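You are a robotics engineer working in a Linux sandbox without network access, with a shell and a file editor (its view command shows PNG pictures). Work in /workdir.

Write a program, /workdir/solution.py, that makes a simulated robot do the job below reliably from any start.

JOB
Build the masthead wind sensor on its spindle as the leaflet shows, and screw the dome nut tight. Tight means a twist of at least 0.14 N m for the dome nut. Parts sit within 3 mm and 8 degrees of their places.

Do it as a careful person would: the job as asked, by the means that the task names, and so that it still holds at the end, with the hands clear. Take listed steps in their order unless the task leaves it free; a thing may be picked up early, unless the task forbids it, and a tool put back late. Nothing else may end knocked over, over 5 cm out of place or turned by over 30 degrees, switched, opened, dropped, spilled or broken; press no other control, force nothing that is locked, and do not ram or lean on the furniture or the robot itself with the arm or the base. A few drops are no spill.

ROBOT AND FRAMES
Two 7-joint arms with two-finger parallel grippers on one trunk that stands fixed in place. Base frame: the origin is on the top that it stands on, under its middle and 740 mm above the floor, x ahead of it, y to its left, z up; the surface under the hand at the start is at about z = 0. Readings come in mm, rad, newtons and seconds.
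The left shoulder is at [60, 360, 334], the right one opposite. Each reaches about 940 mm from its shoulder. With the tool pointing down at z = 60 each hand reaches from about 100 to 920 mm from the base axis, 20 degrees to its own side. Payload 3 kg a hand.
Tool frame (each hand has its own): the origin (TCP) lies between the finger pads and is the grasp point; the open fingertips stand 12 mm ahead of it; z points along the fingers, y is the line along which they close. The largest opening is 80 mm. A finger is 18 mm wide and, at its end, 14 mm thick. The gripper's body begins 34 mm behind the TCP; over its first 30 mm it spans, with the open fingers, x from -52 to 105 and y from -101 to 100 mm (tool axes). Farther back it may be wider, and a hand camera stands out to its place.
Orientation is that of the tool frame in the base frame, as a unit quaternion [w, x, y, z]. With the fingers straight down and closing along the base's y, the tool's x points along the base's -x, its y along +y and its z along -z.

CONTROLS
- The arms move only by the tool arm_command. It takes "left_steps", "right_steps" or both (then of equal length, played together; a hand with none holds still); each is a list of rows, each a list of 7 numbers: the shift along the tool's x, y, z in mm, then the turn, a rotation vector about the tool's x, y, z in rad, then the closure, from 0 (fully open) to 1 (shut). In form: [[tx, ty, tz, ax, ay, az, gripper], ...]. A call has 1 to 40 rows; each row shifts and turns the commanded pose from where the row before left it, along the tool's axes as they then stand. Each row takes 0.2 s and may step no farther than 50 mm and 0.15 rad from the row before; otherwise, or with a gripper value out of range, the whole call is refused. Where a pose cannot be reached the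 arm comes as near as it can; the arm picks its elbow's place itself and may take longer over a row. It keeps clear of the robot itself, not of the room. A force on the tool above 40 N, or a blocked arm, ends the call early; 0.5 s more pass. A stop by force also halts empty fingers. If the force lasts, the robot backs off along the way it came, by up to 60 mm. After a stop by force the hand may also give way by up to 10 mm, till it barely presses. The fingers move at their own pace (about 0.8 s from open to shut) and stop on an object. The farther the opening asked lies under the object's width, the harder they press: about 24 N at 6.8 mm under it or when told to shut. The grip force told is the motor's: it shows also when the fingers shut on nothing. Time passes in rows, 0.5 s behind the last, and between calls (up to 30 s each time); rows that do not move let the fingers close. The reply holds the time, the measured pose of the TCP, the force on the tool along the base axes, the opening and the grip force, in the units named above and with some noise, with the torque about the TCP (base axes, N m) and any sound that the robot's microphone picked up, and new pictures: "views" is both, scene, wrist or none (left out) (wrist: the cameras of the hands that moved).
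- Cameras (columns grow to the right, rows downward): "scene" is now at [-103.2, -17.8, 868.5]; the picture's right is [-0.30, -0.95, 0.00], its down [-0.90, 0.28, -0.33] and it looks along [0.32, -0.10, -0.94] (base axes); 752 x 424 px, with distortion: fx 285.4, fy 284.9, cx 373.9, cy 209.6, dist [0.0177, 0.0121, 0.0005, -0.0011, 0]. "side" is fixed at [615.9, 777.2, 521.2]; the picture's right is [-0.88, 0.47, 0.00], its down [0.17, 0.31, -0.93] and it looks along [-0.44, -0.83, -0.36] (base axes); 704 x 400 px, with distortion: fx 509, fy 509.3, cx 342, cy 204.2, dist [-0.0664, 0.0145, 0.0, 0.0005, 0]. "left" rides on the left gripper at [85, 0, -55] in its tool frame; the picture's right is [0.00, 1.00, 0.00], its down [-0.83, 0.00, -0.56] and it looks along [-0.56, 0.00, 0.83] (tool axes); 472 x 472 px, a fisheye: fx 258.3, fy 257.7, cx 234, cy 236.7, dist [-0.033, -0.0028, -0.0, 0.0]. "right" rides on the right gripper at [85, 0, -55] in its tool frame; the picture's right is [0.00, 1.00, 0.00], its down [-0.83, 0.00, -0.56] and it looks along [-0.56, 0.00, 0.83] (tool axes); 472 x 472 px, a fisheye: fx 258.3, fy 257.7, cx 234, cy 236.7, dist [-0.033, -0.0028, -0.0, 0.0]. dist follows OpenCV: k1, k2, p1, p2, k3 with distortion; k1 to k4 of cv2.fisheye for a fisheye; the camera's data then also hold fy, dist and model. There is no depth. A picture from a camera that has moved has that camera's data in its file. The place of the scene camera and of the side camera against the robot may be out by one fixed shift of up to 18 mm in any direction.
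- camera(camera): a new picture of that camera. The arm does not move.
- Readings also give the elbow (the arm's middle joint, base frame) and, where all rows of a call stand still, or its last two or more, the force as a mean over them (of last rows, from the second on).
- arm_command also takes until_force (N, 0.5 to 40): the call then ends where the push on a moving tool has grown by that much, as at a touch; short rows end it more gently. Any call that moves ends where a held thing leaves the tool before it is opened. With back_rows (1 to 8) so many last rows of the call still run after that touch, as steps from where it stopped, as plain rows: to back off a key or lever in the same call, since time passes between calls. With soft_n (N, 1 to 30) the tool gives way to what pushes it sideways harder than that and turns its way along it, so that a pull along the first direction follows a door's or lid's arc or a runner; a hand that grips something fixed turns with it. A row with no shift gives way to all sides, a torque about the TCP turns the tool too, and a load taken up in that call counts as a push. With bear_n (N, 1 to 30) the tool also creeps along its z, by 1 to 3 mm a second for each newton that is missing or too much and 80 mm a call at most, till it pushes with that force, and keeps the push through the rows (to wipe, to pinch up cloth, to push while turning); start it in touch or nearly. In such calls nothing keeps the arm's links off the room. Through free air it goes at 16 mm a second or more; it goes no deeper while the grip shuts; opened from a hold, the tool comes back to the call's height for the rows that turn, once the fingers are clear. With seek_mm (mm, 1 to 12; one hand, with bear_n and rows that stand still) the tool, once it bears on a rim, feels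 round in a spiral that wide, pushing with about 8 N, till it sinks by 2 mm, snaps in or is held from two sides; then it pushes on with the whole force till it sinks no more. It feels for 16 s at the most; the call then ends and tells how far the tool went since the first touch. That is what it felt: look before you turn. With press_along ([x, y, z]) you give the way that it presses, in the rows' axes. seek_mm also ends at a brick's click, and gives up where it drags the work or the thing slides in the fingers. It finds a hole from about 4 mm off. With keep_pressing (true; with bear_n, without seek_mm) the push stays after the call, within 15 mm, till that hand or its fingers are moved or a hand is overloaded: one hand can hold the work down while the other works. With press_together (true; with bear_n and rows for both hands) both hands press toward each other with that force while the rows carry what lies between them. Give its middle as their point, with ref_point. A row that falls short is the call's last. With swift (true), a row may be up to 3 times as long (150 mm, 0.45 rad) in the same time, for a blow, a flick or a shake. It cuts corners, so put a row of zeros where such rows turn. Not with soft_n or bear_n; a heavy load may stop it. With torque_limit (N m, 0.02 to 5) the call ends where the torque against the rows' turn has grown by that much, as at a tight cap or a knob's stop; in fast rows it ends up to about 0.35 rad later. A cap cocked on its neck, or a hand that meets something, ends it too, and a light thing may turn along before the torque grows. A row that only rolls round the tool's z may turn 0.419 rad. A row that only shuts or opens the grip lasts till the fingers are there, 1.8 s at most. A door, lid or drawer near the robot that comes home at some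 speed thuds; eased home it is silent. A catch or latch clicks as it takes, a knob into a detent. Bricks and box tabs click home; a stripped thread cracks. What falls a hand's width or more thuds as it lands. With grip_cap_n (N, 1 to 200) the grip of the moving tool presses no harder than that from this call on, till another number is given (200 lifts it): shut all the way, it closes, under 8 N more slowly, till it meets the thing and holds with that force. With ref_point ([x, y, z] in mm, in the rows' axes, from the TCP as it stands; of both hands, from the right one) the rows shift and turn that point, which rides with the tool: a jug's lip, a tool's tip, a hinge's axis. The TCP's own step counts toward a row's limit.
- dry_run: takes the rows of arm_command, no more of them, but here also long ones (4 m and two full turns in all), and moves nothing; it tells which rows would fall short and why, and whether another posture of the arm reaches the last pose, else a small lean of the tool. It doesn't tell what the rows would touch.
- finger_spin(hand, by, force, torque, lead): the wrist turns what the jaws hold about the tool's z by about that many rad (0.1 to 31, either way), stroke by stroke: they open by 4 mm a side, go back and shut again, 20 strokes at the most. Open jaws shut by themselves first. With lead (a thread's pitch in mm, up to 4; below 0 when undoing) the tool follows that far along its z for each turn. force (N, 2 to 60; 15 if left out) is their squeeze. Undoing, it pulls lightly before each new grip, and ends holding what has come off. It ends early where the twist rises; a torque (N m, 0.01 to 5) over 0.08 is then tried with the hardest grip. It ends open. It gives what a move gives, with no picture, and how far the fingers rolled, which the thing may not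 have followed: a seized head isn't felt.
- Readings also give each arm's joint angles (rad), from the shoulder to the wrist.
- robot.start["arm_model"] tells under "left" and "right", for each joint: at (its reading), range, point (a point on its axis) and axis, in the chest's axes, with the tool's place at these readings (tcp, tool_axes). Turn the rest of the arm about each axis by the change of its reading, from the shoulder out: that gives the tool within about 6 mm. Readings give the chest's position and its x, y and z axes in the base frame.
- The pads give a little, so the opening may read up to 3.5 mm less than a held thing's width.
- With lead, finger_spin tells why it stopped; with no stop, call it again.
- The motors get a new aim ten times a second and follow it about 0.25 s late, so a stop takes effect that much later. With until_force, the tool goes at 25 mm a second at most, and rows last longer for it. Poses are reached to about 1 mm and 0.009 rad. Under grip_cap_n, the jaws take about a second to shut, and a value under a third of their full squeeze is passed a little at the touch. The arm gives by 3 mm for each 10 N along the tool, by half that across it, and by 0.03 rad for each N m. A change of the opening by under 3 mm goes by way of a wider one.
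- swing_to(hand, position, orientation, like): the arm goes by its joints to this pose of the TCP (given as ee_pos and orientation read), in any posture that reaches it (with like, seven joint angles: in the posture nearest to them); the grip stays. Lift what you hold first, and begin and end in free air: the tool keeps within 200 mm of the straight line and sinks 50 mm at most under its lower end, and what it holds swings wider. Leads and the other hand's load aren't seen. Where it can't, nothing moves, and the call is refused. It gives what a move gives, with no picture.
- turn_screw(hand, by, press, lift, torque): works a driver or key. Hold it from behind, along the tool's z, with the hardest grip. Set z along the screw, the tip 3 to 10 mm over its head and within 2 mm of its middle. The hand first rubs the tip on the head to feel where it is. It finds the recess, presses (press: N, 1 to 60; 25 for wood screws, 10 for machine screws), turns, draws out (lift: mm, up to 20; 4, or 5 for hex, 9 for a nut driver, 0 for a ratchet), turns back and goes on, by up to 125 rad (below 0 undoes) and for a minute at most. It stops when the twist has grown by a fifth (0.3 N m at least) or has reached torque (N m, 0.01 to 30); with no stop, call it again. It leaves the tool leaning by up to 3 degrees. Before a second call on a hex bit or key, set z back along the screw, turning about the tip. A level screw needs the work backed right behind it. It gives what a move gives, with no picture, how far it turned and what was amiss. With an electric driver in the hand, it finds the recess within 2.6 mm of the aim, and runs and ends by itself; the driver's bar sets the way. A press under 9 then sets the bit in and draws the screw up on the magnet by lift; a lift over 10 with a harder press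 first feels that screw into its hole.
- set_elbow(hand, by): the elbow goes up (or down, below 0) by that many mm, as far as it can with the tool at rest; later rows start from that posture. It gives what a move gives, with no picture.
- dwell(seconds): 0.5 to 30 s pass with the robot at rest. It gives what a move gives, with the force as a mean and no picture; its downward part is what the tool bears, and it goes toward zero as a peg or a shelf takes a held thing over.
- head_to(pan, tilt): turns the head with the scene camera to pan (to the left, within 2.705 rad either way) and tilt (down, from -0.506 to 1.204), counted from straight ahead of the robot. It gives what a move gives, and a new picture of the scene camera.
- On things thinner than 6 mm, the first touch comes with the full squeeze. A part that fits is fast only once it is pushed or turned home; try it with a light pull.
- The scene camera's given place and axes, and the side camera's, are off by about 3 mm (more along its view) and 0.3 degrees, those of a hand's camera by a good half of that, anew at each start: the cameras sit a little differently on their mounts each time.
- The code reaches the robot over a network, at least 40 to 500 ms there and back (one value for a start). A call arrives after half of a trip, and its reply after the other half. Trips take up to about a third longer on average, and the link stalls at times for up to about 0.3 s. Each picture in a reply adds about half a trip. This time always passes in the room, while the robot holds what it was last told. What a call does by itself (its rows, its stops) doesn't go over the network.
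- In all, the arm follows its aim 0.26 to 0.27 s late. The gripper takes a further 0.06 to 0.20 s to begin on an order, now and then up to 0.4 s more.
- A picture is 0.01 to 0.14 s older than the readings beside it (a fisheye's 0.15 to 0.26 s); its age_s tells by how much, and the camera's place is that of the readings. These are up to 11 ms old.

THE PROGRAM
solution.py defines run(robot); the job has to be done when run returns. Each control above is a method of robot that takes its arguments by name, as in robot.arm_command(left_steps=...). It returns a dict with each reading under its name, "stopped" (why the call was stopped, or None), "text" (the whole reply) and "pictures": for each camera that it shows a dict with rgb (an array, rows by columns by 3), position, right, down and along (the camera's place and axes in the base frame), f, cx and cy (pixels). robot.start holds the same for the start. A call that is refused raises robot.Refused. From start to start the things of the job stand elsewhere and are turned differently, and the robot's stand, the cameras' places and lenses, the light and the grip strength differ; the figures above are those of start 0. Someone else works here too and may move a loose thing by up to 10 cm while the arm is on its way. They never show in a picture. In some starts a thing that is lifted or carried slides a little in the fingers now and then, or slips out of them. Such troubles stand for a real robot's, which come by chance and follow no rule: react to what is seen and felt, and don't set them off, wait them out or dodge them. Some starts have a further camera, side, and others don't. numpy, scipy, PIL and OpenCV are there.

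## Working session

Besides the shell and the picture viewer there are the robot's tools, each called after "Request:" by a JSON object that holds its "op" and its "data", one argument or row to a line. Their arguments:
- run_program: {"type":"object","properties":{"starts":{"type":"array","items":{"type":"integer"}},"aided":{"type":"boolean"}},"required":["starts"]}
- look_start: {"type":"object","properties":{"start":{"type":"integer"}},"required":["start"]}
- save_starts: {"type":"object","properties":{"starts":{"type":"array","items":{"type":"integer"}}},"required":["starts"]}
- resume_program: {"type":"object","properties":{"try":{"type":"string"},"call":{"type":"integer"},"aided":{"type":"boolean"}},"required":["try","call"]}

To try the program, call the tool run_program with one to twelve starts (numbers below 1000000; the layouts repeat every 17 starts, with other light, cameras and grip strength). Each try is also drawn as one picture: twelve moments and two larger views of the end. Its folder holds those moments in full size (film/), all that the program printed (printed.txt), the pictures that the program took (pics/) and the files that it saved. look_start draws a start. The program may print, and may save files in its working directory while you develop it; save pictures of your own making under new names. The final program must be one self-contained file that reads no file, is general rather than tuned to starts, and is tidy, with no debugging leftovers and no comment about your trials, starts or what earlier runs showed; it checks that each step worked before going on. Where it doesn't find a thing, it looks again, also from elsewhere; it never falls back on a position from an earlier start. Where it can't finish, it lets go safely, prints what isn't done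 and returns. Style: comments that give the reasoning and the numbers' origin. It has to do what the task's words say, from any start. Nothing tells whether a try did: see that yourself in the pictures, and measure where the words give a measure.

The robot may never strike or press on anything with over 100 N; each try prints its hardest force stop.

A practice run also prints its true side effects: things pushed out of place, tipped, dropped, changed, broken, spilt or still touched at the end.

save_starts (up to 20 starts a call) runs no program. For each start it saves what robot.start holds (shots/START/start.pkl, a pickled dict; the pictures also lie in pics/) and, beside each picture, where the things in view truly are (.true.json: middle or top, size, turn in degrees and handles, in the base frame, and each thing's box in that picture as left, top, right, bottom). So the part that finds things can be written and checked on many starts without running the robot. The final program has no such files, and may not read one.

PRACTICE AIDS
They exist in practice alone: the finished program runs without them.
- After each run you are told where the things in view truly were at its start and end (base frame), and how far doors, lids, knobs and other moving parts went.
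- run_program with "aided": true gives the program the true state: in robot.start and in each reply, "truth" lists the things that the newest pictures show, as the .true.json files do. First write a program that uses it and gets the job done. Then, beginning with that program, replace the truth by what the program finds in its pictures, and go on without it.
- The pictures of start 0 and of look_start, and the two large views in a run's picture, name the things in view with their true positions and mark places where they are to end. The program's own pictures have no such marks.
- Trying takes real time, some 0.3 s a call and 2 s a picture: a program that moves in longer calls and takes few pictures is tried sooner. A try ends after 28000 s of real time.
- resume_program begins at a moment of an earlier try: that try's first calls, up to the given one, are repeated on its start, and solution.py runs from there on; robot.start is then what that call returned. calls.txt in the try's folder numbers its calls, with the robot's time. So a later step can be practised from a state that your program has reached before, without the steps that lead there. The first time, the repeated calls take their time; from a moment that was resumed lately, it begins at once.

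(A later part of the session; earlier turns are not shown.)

```bash
cd /workdir; cat src/g_carry.py
```

```text
# ---------------------------------------------------------------------------------------------
# Taking parts up, passing them from hand to hand, and laying them down
# ---------------------------------------------------------------------------------------------
GUARD = 8.          # N: ends a move that should meet nothing, far above the force's noise of 0.5 N
BAR = 10.           # mm: what is held narrower than this is held by flat sides
SEEN = 0.4          # the edge score of a thing in a close picture: 0.55 and more if it is there, under 0.3 if not


def squared(held):
    """Flat pads turn a bar square to themselves and take it into their middle."""
    face = max((s * held[:3, k] for k in range(3) for s in (1, -1)), key=lambda v: v[1])
    held = swivel(face, EY) @ held
    return shift(0, -apply(held, BAR_AXIS)[1], 0) @ held


class Handler(Planner):
    def reach(self, arm, q, T):
        if not self.travel(arm, q, T):
            raise Setback(f'no free way for the {arm.name} arm')

    def back_out(self, arm):
        self.glide(arm, arm.exit, step=15)
        arm.exit = None

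    def shut_on(self, arm, part, T, grasp):
        """Close the fingers on the part, which is at pose T, and check that they have it."""
        self.grip(arm, 0)
        print('shut', arm.name, part.name, arm.opening, grasp.width, grasp.skew)  #D
        # The pads give by up to 3.5 mm. Shutting at a slant, they may catch the thick part next to the bar.
        if not grasp.width - 3.5 < arm.opening < grasp.width + (10 if grasp.skew else 2):
            self.grip(arm, grasp.opening)
            raise Setback(f'the fingers did not close on the {part.name} as planned')
        arm.part, arm.held, arm.width = part, squared(inv(arm.T) @ T) if grasp.width < BAR else inv(arm.T) @ T, arm.opening
        self.set_part(part, None)

    def let_go(self, arm):
        part, arm.part = arm.part, None
        self.set_part(part, arm.T @ arm.held)
        part.sure = False
        self.grip(arm, arm.width + 2 * PLAY)

    def measure_held(self, arm, views):
        """Fit the held part anew; returns by how much it was off (mm, degrees). The pads keep it
        in the middle, but it can slide along them and pivot between them."""
        shape, T, blockers, axes = arm.part.shape, arm.T @ arm.held, self.blockers(), arm.T[:3, :3]
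        sigma = (3, 0.01, 3, 0.01, 8, 0.01) if arm.width < BAR else (3, 1, 3, 3, 8, 3)
        found, score = fit(shape, T, views, sigma, COARSE + FINE, blockers, axes=axes)
        if score < 0.6 or apart(T, found, shape.mid)[0] > 2:
            slid = [arm.T @ shift(x, 0, z) @ turn(EY, a) @ arm.held
                    for a in (0, 15, -15, 35, -35) for x, z in ((0, 0), (6, 0), (-6, 0), (0, 6))]
            other, its_score = best_fit(shape, slid, views, sigma, blockers, axes=axes)
            if evidence(shape, other, views, blockers) > 1.1 * evidence(shape, found, views, blockers):
                found, score = other, its_score
        print('held', arm.part.name, len(views), diff(inv(arm.T) @ found, arm.held), round(score, 2)); snap(self, 'held', views, [(shape, found)])  #D
        if score < SEEN:
            raise Setback(f'the {arm.part.name} is not seen in the hand')
        arm.held = inv(arm.T) @ found
        return apart(T, found, shape.mid)

    def take(self, part, pick):
        """Look at the part from right over it, go down to it by feel, and grip it."""
        arm, grasp = pick.arm, pick.grasp
        self.park(arm.other)
        self.grip(arm, grasp.opening)
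        self.reach(arm, pick.q, pick.away @ pick.T @ grasp.T)
        # The part may have been moved since it was last seen; and only from here is it seen exactly.
        part.sure, views = False, self.pictures(arm)
        T, score = fit(part.shape, part.T, views, (4, 4, 0.5, 2, 2, 6), COARSE + FINE, self.blockers(part))
        print('hover', part.name, arm.name, diff(T, part.T), round(score, 2)); snap(self, 'hover', views, [(part.shape, T)])  #D
        if score < SEEN + 0.05 or apart(T, part.T, part.shape.mid)[0] > 5:
            raise Setback(f'the {part.name} is not where it was')
        self.set_part(part, T)
        # The fit mustn't take the fingertips into the bench.
        goal = up(max(0, (pick.T @ grasp.T)[2, 3] - (T @ grasp.T)[2, 3])) @ T @ grasp.T
        arm.exit = pick.away @ goal
        self.glide(arm, arm.exit)
        self.move(arm, goal, step=5, until_force=6)
        if apart(arm.T, goal)[0] > 2.5:
            arm.shunned.append(pick.q)
            raise Setback(f'the hand was held up on its way to the {part.name}')
        self.shut_on(arm, part, about(goal[:3, 3], turn(EZ, grasp.skew)) @ T, grasp)

    def hand_over(self, part, station, standoff, grasp):
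        """The taker stops 45 mm short, where both cameras see how the part sits in the giver's fingers."""
        giver, taker = station.arm, station.arm.other
        self.reach(giver, station.q, station.T @ station.grasp.T)
        self.grip(taker, grasp.opening)
        self.room.put(part.name, apply(giver.T @ giver.held, part.shape.cloud), 10)
        self.reach(taker, standoff, station.T @ grasp.T @ up(-STANDOFF))
        taker.exit = taker.aim
        self.glide(taker, giver.T @ giver.held @ grasp.T @ up(-45), until_force=GUARD)
        self.measure_held(giver, self.pictures(giver, taker))
        # If it has slid, the hands may no longer fit together as planned, but at another slant.
        options = sorted((g for g in grasps_of(part.kind) if g.final and g.width == grasp.width and apart(g.T, grasp.T)[1] < 25),
                         key=lambda g: sum(apart(g.T, grasp.T)))
        grasp = next((g for g in options if hands_fit(station.grasp._replace(T=inv(giver.held)), g, 1.)), None)
        if grasp is None:
            raise Setback(f'the {part.name} sits too badly in the fingers to be passed on')
        self.glide(taker, giver.T @ giver.held @ grasp.T @ up(-35), until_force=GUARD)
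        if not self.move(taker, giver.T @ giver.held @ grasp.T, step=5, until_force=4):
            raise Setback('the hands met on their way to each other')
        self.feel(giver)
        self.shut_on(taker, part, giver.T @ giver.held, grasp)
        giver.part, giver.exit, taker.exit = None, giver.aim @ up(-STANDOFF), None
        self.grip(giver, giver.width + 2 * PLAY)
        self.back_out(giver)

    def fetch(self, part, plan):
        """Bring the part into the hand and the grasp in which it is to be set down."""
        self.take(part, plan.pick)
        self.back_out(plan.pick.arm)
        if plan.meeting:
            self.hand_over(part, *plan.meeting, plan.setting.grasp)

    def set_down(self, setting):
        """Lower the held part until it touches the bench, and let go."""
        arm, part = setting.arm, setting.arm.part
        self.park(arm.other)
        self.reach(arm, setting.q, setting.away @ setting.T @ setting.grasp.T)
        arm.exit = arm.aim
        lowest = apply(arm.aim @ arm.held, part.shape.corners)[:, 2].min()
        self.move(arm, up(-lowest - 2) @ arm.aim, step=5, until_force=3)
        self.let_go(arm)
        self.back_out(arm)

    def lay_down(self, arm):
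        """Free the hand on open bench: in the way the part usually lies, or else as it hangs."""
        part, grasp = arm.part, Grasp(inv(arm.held), arm.width, 0., False)
        self.room.forget(part.name)
        rests = [(rest, k / 2) for k, rest in enumerate(RESTS[part.kind]) if (part.kind, k) != ('tail fin', 0)]
        rests.append((lying(part.shape, pose((DOWN @ arm.held)[:3, :3])), 2))
        for height in (0, 8):       # where it has slid, the fingertips may stand out farther beyond it
            places = self.spare_places(part, [(up(height) @ T, cost) for T, cost in rests])
            for setting in filter(self.works, self.stations(part, [grasp], places, HOVER, arms=[arm])[:10]):
                return self.set_down(setting)
        raise Setback(f'no place to lay the {part.name} down')

    def shove(self, part, start, push):
        """Go down behind the part and push it along the bench; a loose part takes under 1 N."""
        arm, tool = start.arm, start.T @ start.grasp.T
        self.park(arm.other)
        self.grip(arm, 2 * PLAY)
        self.reach(arm, start.q, start.away @ tool)
        arm.exit, part.sure = arm.aim, False
        self.move(arm, tool, step=5, until_force=5)
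        if apart(arm.T, tool)[0] > 2.5:
            arm.shunned.append(start.q)
            raise Setback(f'the fingers did not get behind the {part.name}')
        self.move(arm, push @ tool, step=5, until_force=8)
        self.set_part(part, shift(*(arm.T - tool)[:2, 3], 0) @ part.T)
        arm.exit = start.away @ arm.aim
        self.back_out(arm)

    def locate(self, part):
        """Look for the part round where it was last known, and then over the whole bench."""
        if part.T is not None:
            self.set_part(part, laid_flat(part.kind, part.T) if part.middle[2] > 45 else part.T)
        if part.T is None or not self.inspect(part):
            self.search(self.loose_parts())
            if part.T is None or not self.inspect(part):
                raise Setback(f'the {part.name} is not to be found')
        return True
```

```bash
cd /workdir; cat src/f_hands.py
```

```text
# ---------------------------------------------------------------------------------------------
# Grasps, and plans for taking a part up and bringing it somewhere
# ---------------------------------------------------------------------------------------------
HOVER = 45.          # mm over a grasp: the part is then in the middle of the hand's picture
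PLAY = 5.            # mm between each open finger and the part; a part's place is known to about 1 mm
SQUEEZE = 2.         # mm by which a margin may be broken, slowly and by feel, where nothing else will do
SHOVE = 60.          # mm that a part is pushed: more than the fingers need beside it
STANDOFF = 170.      # mm that a hand backs away from a hand-over before it may swing freely


class Grasp(collections.namedtuple('Grasp', 'T width cost final skew', defaults=[0])):
    """T is the tool's pose in the part's frame. A part can be mounted only from a `final` grasp.
    With `skew` the fingers come down at a slant to a bar, and turn it by so many degrees as they shut."""

    @property
    def opening(self):
        """At a slant, the finger's width (18 mm, and 3 to spare on each side) takes up room as well."""
        return self.width / np.cos(rad(self.skew)) + 24 * abs(np.tan(rad(self.skew))) + 2 * PLAY


# One end of a carry: the arm holds the part, which is at pose T. It comes straight from, and goes
# back to, the place in free air that the shift `away` leads to; there it has posture q.
Station = collections.namedtuple('Station', 'cost arm grasp T away q')
# Where the two stations are of different arms, the part changes hands at the meeting.
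Plan = collections.namedtuple('Plan', 'pick setting meeting')


def fingertip_depth(lean):
    """The fingers end 12 mm ahead of the TCP and are 18 mm wide."""
    return 12 * abs(np.cos(rad(lean))) + 9 * abs(np.sin(rad(lean)))


def leaning(lean, flip):
    """The fingers down, leaning in their own plane; `flip` is 180 for the camera on the other side."""
    return turn(EY, lean) @ turn(EZ, flip) @ DOWN


def astride(x, tips, lean, flip, roll=0):
    """The fingers on both sides of a part's bar at x, down to the height `tips`."""
    height = tips + fingertip_depth(lean)
    place = shift(x + (height - BAR_AXIS[2]) * np.tan(rad(lean)), 0, height)
    return about(BAR_AXIS, turn(EX, roll)) @ place @ leaning(lean, flip)


def end_to_end(rest, front, rear, lean, flip, cost=2.):
    """The fingers on two points of a part that rests so, their tips 1.5 mm over the bench."""
    front, rear = apply(rest, [front, rear])[:, :2]
    T = shift(*(front + rear) / 2, 1.5 + fingertip_depth(lean)) @ turn(EZ, heading(front - rear) + 90) @ leaning(lean, flip)
    return Grasp(inv(rest) @ T, norm(front - rear), cost + abs(lean) / 40, False)


def grasp_choices(kind):
    """All the grasps that come into question; places and widths follow from the part's sizes."""
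    flips = (0, 180)
    if kind == 'cup arm':
        # It is mounted from above by its bar. It lies with that side sideways, so one hand takes it
        # across the cup's rim and passes it to the other. The rim feels like an octagon, with flats
        # 22.5 degrees off the bar; held there, it also leaves the other hand most room.
        def rim(roll, lean, flip):
            return shift(*CUP_MIDDLE) @ turn(EX, -90) @ turn(EZ, roll) @ up(2.5) @ leaning(lean, flip)

        # Where there is no room beside the cup, it is taken end to end and moved first. Upside down
        # its bowl gives no hold, but its peg lies flat on the bench.
        (usual, upset), rears = RESTS[kind], np.array([(-4.4, 3.6, 4), (-4.4, 3.6, -PEG_LENGTH)])
        fronts = CUP_MIDDLE + CUP_RADIUS * unit(((CUP_MIDDLE - rears) @ usual[:2, :3].T) @ usual[:2, :3])
        holds = [(usual, fronts[0], rears[0], 2), (usual, fronts[1], rears[1], 3),
                 (upset, (4.4, 0, -PEG_LENGTH), (-4.4, 0, -PEG_LENGTH), 0.5), (upset, (-1, 0, 7.7), (-1, 0, -PEG_LENGTH), 1.5)]
        return ([end_to_end(*ends, lean, flip, cost) for *ends, cost in holds for lean in (0, 12, -12, 24, -24) for flip in flips]
                + [Grasp(astride(10, 1, lean, flip), 7.4, abs(lean) / 30, True) for lean in (0, -10, -20) for flip in flips]
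                + [Grasp(rim(roll, lean, flip), 36.5, cost + abs(lean - 18) / 40, False)
                   for roll, cost in ((22.5, 0), (0, 0.3), (45, 0.7), (-22.5, 0.7), (-45, 1.2))
                   for lean in (0, 14, 28) for flip in flips])
    if kind == 'nose weight':
        # By the bar close to the peg, the fingertips just over the hub's deck. Lying on its side, it
        # is taken end to end or by the round weight, which leaves the bar to the other hand.
        return ([Grasp(astride(x, 1, lean, flip), 8., abs(lean) / 30 + flip / 400 + (14 - x) / 8, True)
                 for x in (14, 10) for lean in (0, 12, 25, -10, -20) for flip in flips]
                + [Grasp(about(BAR_AXIS + 14 * EX, turn(RESTS[kind][0][2, :3], skew)) @ astride(14, -2, lean - 16.5, flip),
                         8., 2 + abs(skew) / 20, False, skew)
                   for skew in (25, -25, 50, -50) for lean in (0, 13, -13, 25, -25) for flip in flips]
                + [end_to_end(rest, (52.3, 0, 3.5), (-4.4, 0, 3.5), lean, flip)
                   for rest in RESTS[kind][1:] for lean in (0, 15, -15, 30, -30, 45, -45) for flip in flips]
                + [Grasp(astride(37, -2, lean, flip, roll), 14.5, 1 + abs(lean) / 40, False)
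                   for roll in (0, 79, -79, 90, -90) for lean in (0, 15, 30, 45, -20) for flip in flips]
                + [Grasp(astride(16, 0.6, lean, flip, roll), 7.2, 1 + abs(lean) / 40, False)
                   for roll in (79, -79, 90, -90, 105, -105) for lean in (0, -15, -30) for flip in flips])
    if kind == 'tail fin':
        # Astride the bar, as near to the peg as the rack allows; by the blade if the arms get no nearer.
        return ([Grasp(astride(x, -5, lean, flip), 8., abs(lean) / 30 + flip / 400 + (x - 25) / 30, True)
                 for x in (25, 40, 55) for lean in (0, 12, 24, -12) for flip in flips]
                + [Grasp(astride(90, 0, lean, flip), 2.4, 3 + abs(lean) / 40, True) for lean in (0, 20, 40) for flip in flips]
                + [Grasp(astride(x, 0.6, lean, flip, roll), 7., abs(lean) / 40, False)
                   for x in (25, 58) for roll in (90, -90) for lean in (0, 15, -15) for flip in flips])
    # Round parts are held across their drum. The two lowest sit so far down the spindle that it
    # would meet the palm; leaning by 42 degrees lets it pass between the palm and the camera. The
    # nut is held high, so that the fingers stay over the cups while they turn it.
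    drum = SHAPES[kind].solids[0].corners
    best = {'cup hub': 0, 'dome nut': 0}.get(kind, 42)
    leans = (0, 20, 35, 42, 58, -25, -42, -58, 90, -90, 122, -122, 138, -138, 180)      # beyond 58, for a part that has toppled
    holds = [(lean, 6.5 if kind == 'dome nut' and lean == 0 else 1.8) for lean in leans]
    grasps = []
    for lean, tips in holds + [(-30, 5.), (-33, 8.)] + [(lean, 8.) for lean in (35, 42, 50) if kind in SOCKETS]:
        depth = tips + fingertip_depth(lean)
        height = depth if abs(lean) <= 90 else drum[:, 2].max() - depth
        final = lean == 0 if kind == 'dome nut' else best * 0.8 <= lean < 60
        cost = min(abs(lean - best) / 40, 0.6) + 0.7 * (tips == 8)
        grasps += [Grasp(turn(EZ, a) @ up(height) @ DOWN @ turn(EY, lean), 2 * drum[:, 0].max(), cost, final)
                   for a in range(0, 360, 10)]
    return grasps


@functools.cache
def grasps_of(kind):
    """The choices in which the opened hand stays clear of the part itself."""
    room, high = Room(), up(1000)
    room.put(kind, apply(high, SHAPES[kind].cloud), 1.5)
    return [g for g in grasp_choices(kind) if room.hand_gap(high @ g.T, g.opening, far=1.)[0] > 0]


def hands_fit(giver, taker, margin=4.):
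    """Whether the taker's hand stays clear of the giver's, open or shut, as it comes in along its
    fingers and the giver then leaves along its own."""
    room, high = Room(), up(1000)
    boxes = [box for opening in (giver.width, giver.opening) for box in zip(*hand_boxes(opening))]
    room.put('hand', apply(high @ giver.T, np.vstack([box_cloud(*np.c_[m - h, m + h], 5) for m, h in boxes])), margin)
    coming = [taker.T @ up(-d) for d in (0, 12, 25, 50)]
    leaving = [shift(*giver.T[:3, 2] * d) @ taker.T for d in (0, 12, 25, 50)]
    return all(room.hand_gap(high @ np.array(T), opening, far=1.).min() > 0
               for T, opening in ((leaving, taker.width), (coming, taker.opening)))


class Planner(Watcher):
    def __init__(self, robot):
        super().__init__(robot)
        self.reserved = {}      # for each hub, the points that its arms will take up

    def stroke(self, arm, q, *poses):
        """The postures along straight rows from posture q through the poses, if they are clear."""
        path = arm.follow(q, poses)
        return path if path is not None and self.arm_gap(arm, path, True).min() > 0 else None

    def stations(self, part, grasps, places, rise=None, touched=None, arms=None):
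        """The ways to hold the part at these places, which are (pose, cost); the cheapest first. With
        `rise` the hand comes straight down by so many mm; on the bench it may also come along its
        fingers. `touched` names a thing that the fingertips come close to."""
        ways = [(g, T, cost, (rise or HOVER) * EZ) for g in grasps for T, cost in places if (T @ g.T)[2, 2] < -0.5]
        if rise is None and part.kind != 'tail fin':
            ways += [(g, T, cost + 0.5, -HOVER * (T @ g.T)[:3, 2]) for g, T, cost, _ in ways if (T @ g.T)[2, 2] > -0.95]
        tools = np.reshape([T @ g.T for g, T, *_ in ways], (-1, 4, 4))
        away = np.reshape([shift(*way[3]) for way in ways], (-1, 4, 4))
        gap = np.full(len(ways), 8.)
        for opening in {g.opening for g in grasps}:
            i = [k for k, way in enumerate(ways) if way[0].opening == opening]
            for share in np.linspace(0, 1, int((rise or HOVER) / 15) + 1):
                moved = (np.eye(4) + share * (away[i] - np.eye(4))) @ tools[i]
                gap[i] = np.minimum(gap[i], self.room.hand_gap(moved, opening, (part.name, touched), 8.))
                i = [k for k in i if gap[k] > -SQUEEZE]
        costs = np.array([cost + g.cost for g, _, cost, _ in ways]) + (8 - gap) / 8 + 1.5 * np.maximum(0, -gap)
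        free, found = np.flatnonzero(gap > -SQUEEZE), []
        for arm in (arms or self.arms) if len(free) else ():
            for k, q, cost in zip(free, *self.postures(arm, away[free] @ tools[free], True)):
                grasp, T = ways[k][:2]
                found.append(Station(cost + costs[k] + max(0, -arm.side * T[1, 3]) / 300, arm, grasp, T, away[k], q))
        return sorted((s for s in found if np.isfinite(s.cost)), key=lambda s: s.cost)

    def works(self, station):
        """Whether the arm can go straight from the station's place in free air to the part."""
        return self.stroke(station.arm, station.q, station.T @ station.grasp.T) is not None

    def carry(self, picks, settings):
        """The best pick and setting that one hand can do in one grasp."""
        pairs = [(p, s) for p in picks for s in settings if p.arm is s.arm and p.grasp is s.grasp]
        pairs.sort(key=lambda pair: pair[0].cost + pair[1].cost + 0.15 * np.abs(pair[0].q - pair[1].q).max())
        return next((Plan(*pair, None) for pair in pairs[:40] if self.works(pair[0]) and self.works(pair[1])), None)

    def meeting(self, giver, given, taker, taken):
        """Where in the air the part can change hands: the giver's station, and the taker's posture
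        at its standoff. The hands come from their own sides and, as far as they can, from above."""
        left, right = [g.T[:3, 2] for g in ((given, taken) if giver is self.left else (taken, given))]
        y = unit(right - left)
        z = unit(-left - right) if angle(left, right) < 170 else unit(np.cross(y, given.T[:3, 1]))
        upright = pose([np.cross(y, z), y, z]) @ shift(*-given.T[:3, 3])
        wishes = self.random.uniform((200, -200, 150, -35, -80, -50), (480, 200, 300, 35, 30, 50), (400, 6))
        poses = np.array([shift(*w[:3]) @ turn(EZ, w[5]) @ turn(EX, w[3]) @ turn(EY, w[4]) @ upright for w in wishes])
        for grasp in (given, taken):
            for back in (0, STANDOFF / 2, STANDOFF):
                poses = poses[self.room.hand_gap(poses @ grasp.T @ up(-back), 60, far=21., floor=CRUISE) > 20]
        for batch in np.array_split(poses, len(poses) // 40 + 1)[:4] if len(poses) else ():
            (q1, cost1), (q2, cost2) = self.postures(giver, batch @ given.T, True), self.postures(taker, batch @ taken.T, True)
            cost = cost1 + cost2 + batch[:, 2, 3] / 150     # low, in case it should fall
            for k in [k for k in np.argsort(cost)[:8] if np.isfinite(cost[k])]:
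                out = self.stroke(giver, q1[k], batch[k] @ given.T @ up(-STANDOFF))
                back = self.stroke(taker, q2[k], batch[k] @ taken.T @ up(-STANDOFF))
                if out is not None and back is not None and min(giver.gap_beside(out, q2[k]), taker.gap_beside(back, q1[k])) > 0:
                    return Station(cost[k], giver, given, batch[k], np.eye(4), q1[k]), back[-1]
        return None

    def relay(self, picks, settings):
        """The best pick and setting by different hands, and their meeting."""
        pairs, fits, failed = [], {}, 0
        for arm in self.arms:
            gives, takes = [p for p in picks if p.arm is arm and not p.grasp.skew], [s for s in settings if s.arm is not arm]
            pairs += [(p, s) for p in gives[:40] for s in takes[:150]]
        for pick, setting in sorted(pairs, key=lambda pair: pair[0].cost + pair[1].cost):
            key = id(pick.grasp), id(setting.grasp)
            if key not in fits:
                fits[key] = hands_fit(pick.grasp, setting.grasp)
            if fits[key] and failed < 6 and self.works(pick) and self.works(setting):
                meeting = self.meeting(pick.arm, pick.grasp, setting.arm, setting.grasp)
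                if meeting:
                    return Plan(pick, setting, meeting)
                failed += 1
        return None

    def spare_places(self, part, rests):
        """(pose, cost) for laying the part down out of the way, within easy reach. The open fingers
        need room from everything; the hand's body, 103 mm to each side, only from what is tall.
        The poses are 3 mm high, for fingertips that stand out beyond the part; the rest is done by touch.
        The costs are a little random, so that a part that has to be moved again comes to lie another way."""
        spots = np.array([(x, y, 10.) for x in range(260, 561, 30) for y in range(-420, 421, 30)])
        points, _, tree = self.room.cloud((part.name,))
        tall = np.vstack([points[points[:, 2] > 35], *self.reserved.values()])
        room, headroom = tree.query(spots)[0], cKDTree(tall[:, :2]).query(spots[:, :2])[0]
        cost = np.maximum(0, 90 - room) / 25 + np.maximum(0, 140 - headroom) / 25 + norm(spots - (360, 0, 10), axis=1) / 200
        spots, cost, places = spots[room > 55], cost[room > 55], []
        for _ in range(min(4, len(spots))):
            k = cost.argmin()
            places += [(shift(*spots[k, :2], 3) @ turn(EZ, a) @ rest, cost[k] + extra + self.random.random())
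                       for rest, extra in rests for a in range(0, 360, 60)]
            cost = cost + 5 * (norm(spots - spots[k], axis=1) < 100)
        return places

    def plan_shove(self, part):
        """Where no grasp fits, the fingertips can still push the part toward open bench.
        Returns the station behind the part and the shift of the push, or None."""
        cloud, middle = apply(part.T, part.shape.cloud), part.middle * (1, 1, 0)
        _, margins, tree = self.room.cloud((part.name,))

        def room(points):
            d, j = tree.query(points)
            return (d - margins[j]).min()
        starts = []
        for a in range(0, 360, 15):
            frame = shift(*middle) @ turn(EZ, a)
            if all(room(cloud + d * frame[:3, 0]) > min(room(cloud), 1) - 1 for d in (8, 20, 40, SHOVE)):
                local = apply(inv(frame), cloud)
                behind = local[np.abs(local[:, 1]) < 24, 0].min() - 17
                end = middle + SHOVE * frame[:3, 0]
                cost = max(0, 110 - room(end[None] + 20 * EZ)) / 12 + max(0, norm((end - (360, 0, 0)) * (2, 1, 0)) - 360) / 12
                # On the bench or on the base plate; off the middle, where the mast leaves no room.
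                starts += [(frame @ shift(behind, y, h), cost + h / 5 + abs(y) / 8) for h in (0, 5) for y in (0, 12, -12)]
        # Pushing with the back of a finger, the hand has to start 8 mm farther off.
        holds = [Grasp(shift(-8 * (abs(a) > 45), 0, 1.5 + fingertip_depth(lean)) @ turn(EZ, a) @ leaning(lean, flip),
                       0., abs(a) / 60 + abs(lean) / 60, False)
                 for a in (0, 30, -30, 60, -60, 90) for lean in (0, 27, -27, 45, -45) for flip in (0, 180)]
        found = []
        for T, cost in sorted(starts, key=lambda start: start[1]):
            push, free = T[:3, 0] * (SHOVE + 8), holds
            for share in (1, 0, 0.3, 0.6):
                tools = shift(*push * share) @ T @ np.reshape([g.T for g in free], (-1, 4, 4))
                gaps = self.room.hand_gap(tools, 2 * PLAY, (part.name,) if share else ())
                free = [g for g, gap in zip(free, gaps) if gap > -SQUEEZE]
            for start in self.stations(part, free, [(T, cost)])[:4]:
                tool = T @ start.grasp.T
                out = np.array([shift(*push + start.away[:3, 3] * share) @ tool for share in (0, 0.5, 1)])
                if (self.room.hand_gap(out, 2 * PLAY, (part.name,)).min() > -SQUEEZE
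                        and self.stroke(start.arm, start.q, tool, *out) is not None):
                    found.append((start, shift(*push)))
            if len(found) > 12:
                break
        return min(found, key=lambda plan: plan[0].cost, default=None)
```

```bash
cd /workdir; sed -n 1,280p src/h_job.py
```

```text
# ---------------------------------------------------------------------------------------------
# The job. The leaflet's order is that of KIT. Seen from above it has the fin to the robot's left,
# the nose to its right, and one cup arm toward it.
# ---------------------------------------------------------------------------------------------
# Heights of the round parts' undersides; the nut's when it is screwed down on the cup hub's boss.
SEATS = {'vane hub': HOUSING_TOP, 'spacer collar': HOUSING_TOP + HUB_HEIGHT,
         'cup hub': HOUSING_TOP + HUB_HEIGHT + COLLAR_HEIGHT, 'dome nut': 136.5}
THREAD = 8.5            # mm over its seat, 3 mm under the spindle's top, the nut meets its thread
NUT_HOLD = 18.5         # the TCP over its underside: the fingertips then just clear the cups
PITCH = 1.25            # mm that the nut sinks in a turn
NUT_OPENING = 46.       # 5 mm beside the nut; opened much wider, the fingers would brush the cups
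TWIST = 0.33            # N m in one reading, which has a noise of 0.03: well beyond the job's 0.14
ENOUGH = 0.17           # N m as the mean of ten readings, whose noise is 0.01
HUB_OF = {'nose weight': 'vane hub', 'tail fin': 'vane hub', 'cup arm': 'cup hub'}


def socket_pose(hub, k):
    """The pose of an arm in socket k, on its hub. The peg bottoms with the bar 1 mm over the deck."""
    return turn(EZ, 360 * k / SOCKETS[hub.kind]) @ shift(SOCKET_RADIUS, 0, HUB_DECK + 1)


def nearest(poses, T):
    return min(poses, key=lambda other: apart(other, T))


def cheapest_grasps(stations, count):
    return list({id(s.grasp): s.grasp for s in stations}.values())[:count]


class Builder(Handler):
    def __init__(self, robot):
        super().__init__(robot)
        self.headings = {'vane hub': 90, 'cup hub': 180}        # of the fin, and of one cup arm
        self.twist = None                                       # with which the nut was tightened

    # -- where things go ----------------------------------------------------------------------
    def seat_of(self, kind, yaw):
        return shift(*self.base[:2, 3], SEATS[kind]) @ turn(EZ, yaw)

    def arms_on(self, hub):
        return [p for p in self.parts.values() if p.mounted and p.hub is hub]

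    def free_sockets(self, part):
        hub = self.parts[HUB_OF[part.kind]]
        return [hub.T @ socket_pose(hub, k) for k in set(range(SOCKETS[hub.kind])) - {p.socket for p in self.arms_on(hub)}]

    def seats_for(self, part):
        """The poses in which the part counts as mounted: a round part at any heading, an arm in its own socket or a free one."""
        if part.kind in ROUND:
            return [self.seat_of(part.kind, 0 if part.T is None else heading(part.T[:3, 0]))]
        return [part.hub.T @ socket_pose(part.hub, part.socket)] if part.mounted else self.free_sockets(part)

    def places_for(self, part):
        """The (pose, cost) in which the part may be mounted."""
        if part.kind in SOCKETS:
            return [(self.seat_of(part.kind, self.headings[part.kind] + a), 0) for a in range(0, 360, 360 // SOCKETS[part.kind])]
        if part.kind in ROUND:
            return [(up(THREAD * (part.kind == 'dome nut')) @ self.seat_of(part.kind, a), 0) for a in range(0, 360, 40)]
        free = self.free_sockets(part)
        if part.kind == 'nose weight':
            free = [max(free, key=lambda T: abs(wrap(heading(T[:3, 0]) - self.headings['vane hub'])))]
        return [(T, 0) for T in free]

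    def on_spindle(self, part):
        return part.T is not None and part.T[2, 3] > HOUSING_TOP - 5 and norm((part.T - self.base)[:2, 3]) < 30

    def settings(self, part, places, grasps=None, arms=None):
        """The ways to come straight down to these places, from where the part is 25 mm clear of the spindle's top."""
        rise = SPINDLE_TOP + 25 - apply(places[0][0], part.shape.corners)[:, 2].min()
        grasps = [g for g in grasps_of(part.kind) if g.final] if grasps is None else grasps
        return self.stations(part, grasps, places, rise, HUB_OF.get(part.kind), arms)

    def picks(self, part):
        lie = [(part.T, 0)]
        return self.settings(part, lie) if self.on_spindle(part) else self.stations(part, grasps_of(part.kind), lie)

    def plan_mount(self, part):
        picks, places = self.picks(part), self.places_for(part)
        # An upright round part can be put down and taken anew; the others may have to change hands.
        if part.kind in ROUND and part.T[2, 2] > 0.8:
            return self.carry(picks, self.settings(part, places, cheapest_grasps([p for p in picks if p.grasp.final], 24)))
        settings = self.settings(part, places)
        return self.carry(picks, settings) or self.relay(picks, settings)

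    def plan_aside(self, part):
        """A plan to move the part to open bench. If possible it is to lie there in its usual way,
        even if it must change hands for that."""
        picks, rests = self.picks(part), RESTS[part.kind][part.kind == 'tail fin':]     # the fin doesn't go back into its rack
        if not picks:
            return None
        held, usual = cheapest_grasps(picks, 8), self.spare_places(part, [(rests[0], 0)])
        others = [(rest, 0) for rest in rests[1:]] + [(lying(part.shape, pose(part.T[:3, :3])), 1)]
        return (self.carry(picks, self.stations(part, held, usual, HOVER))
                or self.relay(picks, self.stations(part, [g for g in grasps_of(part.kind) if g.final], usual, HOVER))
                or self.carry(picks, self.stations(part, held, self.spare_places(part, others), HOVER)))

    def hemmed_in(self, part):
        """Whether the arms that are mounted before this part will bar the hands' way to it."""
        earlier = KIT[:KIT.index(part.name)]
        if 'nose weight' not in earlier or norm(part.middle - self.base[:3, 3]) > 280:
            return False
        self.room.put('rotors', np.vstack([points for hub, points in self.reserved.items() if hub in earlier]), 4)
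        free = any(self.works(pick) for pick in self.picks(part)[:10] if pick.cost < 4)
        self.room.forget('rotors')
        return not free

    def choose_heading(self):
        """The vane turns freely. It is built as the leaflet has it, unless no hand could bring the
        long fin from its rack into a socket on that side."""
        hub, nose, fin = (self.parts[name] for name in KIT[:3])
        lie, wish = (hub.T, nose.T), self.headings['vane hub']
        for off in (0, -20, 20, -40, 40, -70, 70, 180, -110, 110, 0):
            self.headings['vane hub'] = wish + off
            for part in (hub, nose):
                self.record(part, self.places_for(part)[0][0])
            plan = self.plan_mount(fin)
            for part, T in zip((hub, nose), lie):
                part.mounted = False
                self.set_part(part, T)
            if plan:
                break

    def reserve(self):
        """Note the room that the hubs' arms will take up. The vane is reckoned to turn by 15 degrees
        while it is built, the cup wheel by any angle."""
        fin = self.headings['vane hub']
        vane = [(kind, a + off) for kind, a in (('nose weight', fin + 180), ('tail fin', fin)) for off in (-15, 0, 15)]
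        for hub, arms in (('vane hub', vane), ('cup hub', [('cup arm', a) for a in range(0, 360, 30)])):
            socket = socket_pose(self.parts[hub], 0)
            self.reserved[hub] = np.vstack([apply(self.seat_of(hub, a) @ socket, SHAPES[kind].cloud[::2]) for kind, a in arms])

    def record(self, part, T):
        """Note the part as mounted at pose T."""
        part.mounted = True
        self.set_part(part, T)
        if part.kind in HUB_OF:
            hub = part.hub = self.parts[HUB_OF[part.kind]]
            part.seated = inv(hub.T) @ T
            part.socket = min(range(SOCKETS[hub.kind]), key=lambda k: apart(socket_pose(hub, k), part.seated)[0])

    def set_rotor(self, hub, T):
        self.set_part(hub, T)
        for part in self.arms_on(hub):
            self.set_part(part, T @ part.seated)

    # -- measuring on the spindle -------------------------------------------------------------
    def measure_rotors(self, views):
        """The hubs turn freely, at any touch. Each is fitted together with the arms that it carries."""
        held = [(a.part.shape, a.T @ a.held) for a in self.arms if a.part]
        for hub in (self.parts[kind] for kind in SOCKETS if self.parts[kind].mounted):
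            arms, yaw, sigma = self.arms_on(hub), heading(hub.T[:3, 0]), (0.3, 0.3, 0.5, 0.3, 0.3, 5)
            shape = Shape(*hub.shape.solids, *[solid.moved(p.seated) for p in arms for solid in p.shape.solids])
            shape.mid, blockers = hub.shape.mid, self.blockers(hub, *arms) + held
            T, score = fit(shape, self.seat_of(hub.kind, yaw), views, sigma, COARSE + FINE, blockers)
            if score < 0.55 or not arms:
                turns = np.arange(0, 360, 4) if arms else np.arange(0, 360 / SOCKETS[hub.kind], 10)     # the fin's tip moves far
                guesses = [self.seat_of(hub.kind, yaw + a) for a in turns]
                turned, better = best_fit(shape, guesses, views, sigma, blockers, COARSE[1:])
                if better > score + 0.03:
                    T, score = turned, better
            print('rotor', hub.name, diff(T, hub.T), round(heading(T[:3, 0]), 1), round(score, 2))  #D
            if score > SEEN:
                self.set_rotor(hub, T)

    def review(self, part, views):
        """Look for the part in its place. Seen there it is `sure`; seated within the job's 3 mm and 8 degrees, it is mounted."""
        places, part.mounted = self.seats_for(part), False
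        guesses = [up(h) @ place for place in places for h in (0, 5, 10)]       # it may have stuck part of the way in
        T, score = best_fit(part.shape, guesses, views, (1, 1, 3, 4, 4, 4), self.blockers(part))
        off, turned = min(apart(T, place) for place in places)
        print('placed', part.name, diff(T, nearest(places, T)), round(score, 2)); snap(self, 'placed', views, [(part.shape, T)])  #D
        part.sure = score > SEEN
        if part.sure:
            self.set_part(part, T)
            if off < 2.5 and turned < 8:        # half a millimetre is left for the measurement
                self.record(part, T)

    def side_views(self, kind):
        """Two pictures of the spindle, at the height of that round part."""
        point = self.seat_of(kind, 0)[:3, 3] + 15 * EZ
        return self.close_ups(point, (28, 15), ('spindle', *(p.name for p in self.parts.values() if self.on_spindle(p))))

    def look_over(self, part):
        views = self.side_views(HUB_OF.get(part.kind, part.kind))
        self.measure_rotors(views)
        self.review(part, views)

    # -- mounting -----------------------------------------------------------------------------
    def approach(self, setting):
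        """Hold the part over its place. The other hand's camera goes where it sees the part's foot
        past the working hand, at right angles to that hand's own camera; a bar is best seen from its side.
        False if the arm has come into a posture from which it can't go straight down."""
        worker, part, T = setting.arm, setting.arm.part, setting.away @ setting.T
        point, tool = T[:3, 3], T @ setting.grasp.T
        keys, own = apply(T, part.shape.cloud[norm(part.shape.cloud, axis=1) < 25][::4]), (tool @ CAMERA)[:3, 3] - point

        def rate(a, e, d, r):
            eye = (eye_pose(point, a, e, d, r) @ CAMERA)[:3, 3]
            return (4 * hand_hides(tool, worker.opening, eye, keys, 2).mean() + 3 * (1 - np.sin(rad(angle(eye - point, own))))
                    + d / 80 + abs(e - 25) / 40 + 2 * (part.kind in HUB_OF) * abs(unit(eye - point) @ T[:3, 0]))
        worker.exit = None
        self.park(worker.other)
        self.reach(worker, setting.q, tool)
        path = self.stroke(worker, worker.q, setting.T @ setting.grasp.T)
        if path is None:
            worker.shunned.append(setting.q)
            return False
        worker.claim = np.vstack([path[::max(1, len(path) // 3)], path[-1]])
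        self.room.put(part.name, np.vstack([apply(G, part.shape.cloud) for G in np.linspace(T, setting.T, 4)]), 10)
        found = self.vantage(worker.other, point, rate, (160, 210, 270, 340), ('spindle', part.name))
        self.room.forget(part.name)
        worker.claim = None
        if not found:
            raise Setback('no place to watch from')
        return True

    def replan(self, arm):
        """Approach by another way, which suits the part as it now sits in the fingers."""
        for _ in range(3):
            ways = self.settings(arm.part, self.places_for(arm.part), [Grasp(inv(arm.held), arm.width, 0., True)], [arm])
            setting = next(filter(self.works, ways[:10]), None)
            print('replanned', setting is not None)  #D
            if setting is None:
                break
            if self.approach(setting):
                return setting
        raise Setback(f'the {arm.part.name} cannot be mounted as it is held now')

    def lower(self, arm, place):
        """Lower the held part until it bears. If that is on a rim, it feels round for the way in. True if it gets there."""
        def height():
            return (arm.T @ arm.held)[2, 3] - place[2, 3]
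        # Over 5 N a bar begins to pivot in the fingers; a bore rubs on the spindle with as much.
        push = 5 if arm.part.kind in (*HUB_OF, 'dome nut') else 12
        self.move(arm, up(-3) @ place @ inv(arm.held), step=4, until_force=push - 1)
        print('down', arm.part.name, diff(arm.T @ arm.held, place), arm.force)  #D
        touch = height()
        if touch > 2:
            self.command(arm, [[0.] * 6 + [arm.closure]] * 4, bear_n=push, seek_mm=3, press_along=(-arm.T[2, :3]).tolist())
            arm.aim = arm.T
            if 2 < height() < touch - 2:        # it is in, but one such call goes only so far
                self.move(arm, up(-3 - height()) @ arm.aim, step=4, until_force=push - 1)
            print('sought', arm.part.name, diff(arm.T @ arm.held, place), arm.force)  #D
        return height() < 2.5

    def insert(self, part, setting):
        """Line the held part up over its place in both hands' pictures, and lower it into that place.
        It is measured well above it: lower down, black on black leaves no edges to go by."""
        arm = setting.arm
        if not self.approach(setting):
            setting = self.replan(arm)
        for _ in range(4):
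            views, place = self.pictures(arm, arm.other), setting.T
            self.measure_held(arm, views)
            if part.kind in HUB_OF:
                self.measure_rotors(views)
                place = nearest(self.free_sockets(part), place)
            tool = place @ inv(arm.held)
            if part.kind == 'dome nut' and (angle(tool[:3, 2], -EZ) > 5 or norm((tool - place)[:2, 3]) > 2):
                raise Setback('the dome nut sits askew in the fingers')
            off, turned = apart(tool, setting.T @ setting.grasp.T)
            if off > 4 or turned > 7:       # it has slid, or the hub has turned: the way that was checked no longer holds
                setting = self.replan(arm)
                continue
            arm.exit = setting.away @ tool
            self.glide(arm, arm.exit, until_force=GUARD)
            if self.lower(arm, place):
                return
            self.glide(arm, up(arm.exit[2, 3] - arm.aim[2, 3]) @ arm.aim, step=8)
        raise Setback(f'the {part.name} does not go into its place')

    def release(self, arm, part):
        """Let go, and check the part and its neighbours on the hub: the next ring will lock them in."""
        self.let_go(arm)
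        self.back_out(arm)
        views = self.pictures(arm, arm.other)
        self.measure_rotors(views)
        neighbours = self.arms_on(self.parts[HUB_OF[part.kind]]) if part.kind in HUB_OF else []
        for p in [part] + neighbours:
            self.review(p, views)
```

```bash
cd /workdir; sed -n 280,530p src/h_job.py
```

```text
            self.review(p, views)
            p.sure = p.mounted      # else it gets a closer look before it is touched

    def plan_turn(self, part):
        """How the open fingers, astride a mounted arm, can turn the arms away from a part that lies
        below them: the station, and the tool's poses from there on. None if that gains no room.
        The hubs rub on each other through the collar, so they mostly turn together."""
        arms, axis = [p for p in self.parts.values() if p.mounted and p.hub], self.base[:3, 3]
        if not arms:
            return None
        spot = part.middle + 30 * unit((part.middle - axis) * (1, 1, 0))       # where a hand would be, leaning away from the mast
        points = np.vstack([apply(p.T, p.shape.cloud) for p in arms])
        # 130 mm is room enough for the hand's body; of two turns that give as much, the smaller is better.
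        room = {a: min(130, norm((apply(about(axis, turn(EZ, a)), points) - spot)[:, :2], axis=1).min()) - abs(a) / 8
                for a in range(-150, 151, 15)}
        turns = [a for a in sorted(room, key=room.get, reverse=True) if room[a] > room[0] + 10]
        forks = sorted(((pick, p.hub) for p in arms if turns for pick in self.picks(p)), key=lambda fork: fork[0].cost)
        for a in turns:
            for pick, hub in forks[:30]:
                way = [about(axis, turn(EZ, b)) @ pick.T @ pick.grasp.T for b in np.linspace(0, a, abs(a) // 15 + 1)]
                out = [shift(*pick.away[:3, 3] * share) @ way[-1] for share in (0.3, 0.6, 1)]
                rotor = (hub.name, *(p.name for p in self.arms_on(hub)))
                if (self.room.hand_gap(np.array(way + out), pick.grasp.opening, rotor).min() > 0
                        and self.stroke(pick.arm, pick.q, *way, *out) is not None):
                    return pick, way
        return None

    def turn_rotors(self, pick, way):
        arm, hubs, swept = pick.arm, [self.parts[kind] for kind in SOCKETS if self.parts[kind].mounted], []
        self.park(arm.other)
        self.grip(arm, pick.grasp.opening)
        self.reach(arm, pick.q, pick.away @ way[0])
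        for last, tool in zip([way[0], *way], way):
            arm.exit = pick.away @ tool
            self.glide(arm, tool, step=6, until_force=4)
            for hub in hubs:
                self.set_rotor(hub, tool @ inv(last) @ hub.T)
                swept += [apply(p.T, p.shape.cloud[::3]) for p in self.arms_on(hub)]
        self.back_out(arm)
        self.room.put('swept', np.vstack(swept), 6)     # until they are seen, the arms may be anywhere along the way
        try:
            self.measure_rotors(self.side_views('cup hub'))
        finally:
            self.room.forget('swept')

    def make_way(self, part):
        """The part can't be mounted from where it lies: move it, or what bars the way to it."""
        mover, plan = part, self.plan_aside(part)
        near = [p for p in self.loose_parts() if p is not part and p.T is not None and norm(p.middle - part.middle) < 130]
        for other in sorted(near, key=lambda p: norm(p.middle - part.middle)) if plan is None else ():
            self.room.forget(other.name)
            bars = self.plan_aside(part) is not None
            self.set_part(other, other.T)
            mover, plan = other, self.plan_aside(other) if bars else None
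            if plan:
                break
        if plan:
            self.fetch(mover, plan)
            return self.set_down(plan.setting)
        plan = self.plan_turn(part)
        if plan:
            return self.turn_rotors(*plan)
        plan = self.plan_shove(part) if part.kind != 'tail fin' or part.middle[2] < 25 else None      # not in its rack
        if plan is None:
            part.sure = False
            raise Setback(f'no hand gets at the {part.name}')
        self.shove(part, *plan)

    def clear(self, part):
        """One step toward having the part where it can be taken up in its turn. True once it is."""
        if not part.sure:
            self.locate(part)
        if not self.hemmed_in(part):
            return True
        self.make_way(part)
        return False

    def take_in_place(self, part):
        pick = next(filter(self.works, self.picks(part)[:10]), None)
        if pick is None:
            part.sure = False
            raise Setback(f'no hand gets at the {part.name}')
        self.take(part, pick)
        return pick.arm

    def press_home(self, part, place):
        """A peg that is let go too early jams aslant in its socket: set it upright and lower it again."""
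        arm = self.take_in_place(part)
        self.move(arm, up((arm.T @ arm.held)[2, 3] - place[2, 3]) @ place @ inv(arm.held), spin=0.05, until_force=GUARD)
        if not self.lower(arm, place):
            raise Setback(f'the {part.name} does not go into its place')
        self.let_go(arm)
        self.back_out(arm)

    def mount(self, part):
        """One step toward mounting the part. True once it is mounted."""
        if not part.sure and (part.T is None or self.on_spindle(part)):
            self.look_over(part)
            if part.mounted:
                return True
        if not part.sure:
            self.locate(part)
        if self.on_spindle(part):
            if part.kind == 'dome nut':
                return True
            self.press_home(part, nearest(self.seats_for(part), part.T))
            return False
        plan = self.plan_mount(part)
        if plan is None:
            self.make_way(part)
            return False
        print('plan', part.name, plan.pick.arm.name, round(plan.pick.cost, 1), plan.setting.arm.name, round(plan.setting.cost, 1))  #D
        self.fetch(part, plan)
        self.insert(part, plan.setting)
        if part.kind != 'dome nut':
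            self.release(plan.setting.arm, part)
        return part.mounted or part.kind == 'dome nut'

    # -- the nut ------------------------------------------------------------------------------
    def run_down(self, arm):
        """Spin the nut until it binds. After each turn the hand is set square on the spindle again."""
        for _ in range(10):     # it takes 6 turns
            reply = self.note(self.robot.finger_spin(hand=arm.name, by=6.3, force=15, torque=0.2, lead=PITCH), arm)
            show(self, arm, 'spin'); print(reply['fingers rolled'], truth_of(self, 'dome nut'), truth_of(self, 'cup hub'), truth_of(self, 'vane hub'))  #D
            arm.closure = 1 - max(arm.opening, NUT_OPENING) / 80
            height = max(arm.T[2, 3], SEATS['dome nut'] + NUT_HOLD + 1)
            square = shift(*self.base[:2, 3], height) @ turn(EZ, heading(-arm.T[:3, 0])) @ DOWN
            arm.exit = up(HOVER) @ square
            self.glide(arm, square)
            if reply['stopped'] and 'force' not in reply['stopped']:       # a jolt says nothing of the thread
                break

    def tighten(self, arm):
        """Turn on by feel, with the hardest grip, and return the twist that was reached. It stays near
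        0.2 N m for some degrees and then climbs steeply, unless the fingers are too weak and slip."""
        for _ in range(3):
            if self.stroke(arm, arm.q, arm.aim @ turn(EZ, 30)) is None:
                self.glide(arm, arm.aim @ turn(EZ, -60))
            self.grip(arm, 0)
            twists = []
            while len(twists) < 20 and max(twists, default=0) < TWIST:
                self.move(arm, arm.aim @ turn(EZ, 1.5))
                twists.append(abs(arm.torque[2]))
            print('twists', np.round(twists, 2), truth_of(self, 'dome nut'), truth_of(self, 'cup hub'), truth_of(self, 'vane hub'))  #D
            self.grip(arm, NUT_OPENING)
            if twists[-1] >= TWIST:
                return twists[-1]
        if np.mean(twists[-10:]) < ENOUGH:
            raise Setback('the dome nut does not get tight')
        return np.mean(twists[-10:])

    def fasten(self, nut):
        """One step toward having the nut screwed down and tight. True once it is."""
        if not self.mount(nut):
            return False
        arm = next((a for a in self.arms if a.part is nut), None) or self.take_in_place(nut)
        self.robot.last and checkpoint(self, 'nut_on')  #D
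        self.park(arm.other)
        arm.part, nut.mounted, nut.sure = None, False, False
        self.set_part(nut, up(THREAD / 2) @ self.seat_of(nut.kind, 0))
        self.run_down(arm)
        twist = self.tighten(arm)
        self.robot.last and checkpoint(self, 'tight')  #D
        self.back_out(arm)
        self.look_over(nut)
        if nut.mounted:
            self.twist = twist
        return nut.mounted

    # -- the whole job ------------------------------------------------------------------------
    def recover(self):
        """Get both hands out of tight places, and free them. What is stuck fast is left where it is."""
        for arm in sorted(self.arms, key=lambda a: a.part is not None):
            arm.claim = None
            if arm.exit is not None:
                if arm.part and not self.move(arm, arm.exit, step=8, until_force=2 * GUARD):
                    self.let_go(arm)
                if arm.part is None:
                    if arm.closure == 1:        # open fingers stay as they are: there may be no room for more
                        self.grip(arm, arm.opening + 2 * PLAY)
                    self.glide(arm, arm.exit, step=8, until_force=2 * GUARD)
                arm.exit = None
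        for arm in self.arms:
            if arm.part:
                self.lay_down(arm)

    def persist(self, step, *args, tries=14):
        """Repeat the step until it returns true. After a setback, things are put in order first.
        A refused call or a failed computation is a setback too: the hands must be freed in any case."""
        for _ in range(tries):
            try:
                self.recover()
                if step(*args):
                    return True
            except Exception as setback:
                print(f'{type(setback).__name__}: {setback}')
                isinstance(setback, Setback) or __import__('traceback').print_exc(file=__import__('sys').stdout)  #D
        return False

    def prepare(self):
        """Make sure of every part, and move those that the half-built sensor would bar the way to.
        What fails here isn't final: with fewer things on the bench it may still work in the part's turn."""
        for part in self.parts.values():
            self.persist(lambda: part.sure or self.locate(part), tries=2)
        if self.parts['tail fin'].sure:
            self.choose_heading()
        self.reserve()
        for part in self.parts.values():
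            if part.T is not None:
                self.persist(self.clear, part, tries=5)
        self.robot.last and (checkpoint(self, 'prepared'), flush('prepared'))  #D
        return True

    def assemble(self):
        """Always the first part that is loose: one that was mounted may have been knocked out again."""
        for _ in range(2 * len(KIT)):
            part = self.loose_parts()[0]
            if part.kind == 'dome nut':
                return self.persist(self.fasten, part)
            if not self.persist(self.mount, part):
                break
            print(f'The {part.name} is mounted.')
            self.robot.last and (checkpoint(self, part.name.replace(' ', '')), flush(part.name.replace(' ', '')))  #D
        return False

    def withdraw(self):
        for arm in self.arms:
            self.park(arm)
        return True


def run(robot):
    builder = Builder(robot)
    if builder.persist(builder.survey, tries=3) and builder.persist(builder.prepare, tries=2):
        builder.assemble()
    clear = builder.persist(builder.withdraw, tries=4)
    undone = ([f'mounting the {p.name}' for p in builder.loose_parts()]
              + ['tightening the dome nut'] * (builder.twist is None) + ['taking the hands away'] * (not clear))
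    if undone:
        print('Not done: ' + ', '.join(undone) + '.')
    else:
        print(f'The sensor is built; the dome nut is tight at {builder.twist:.2f} N m.')
```

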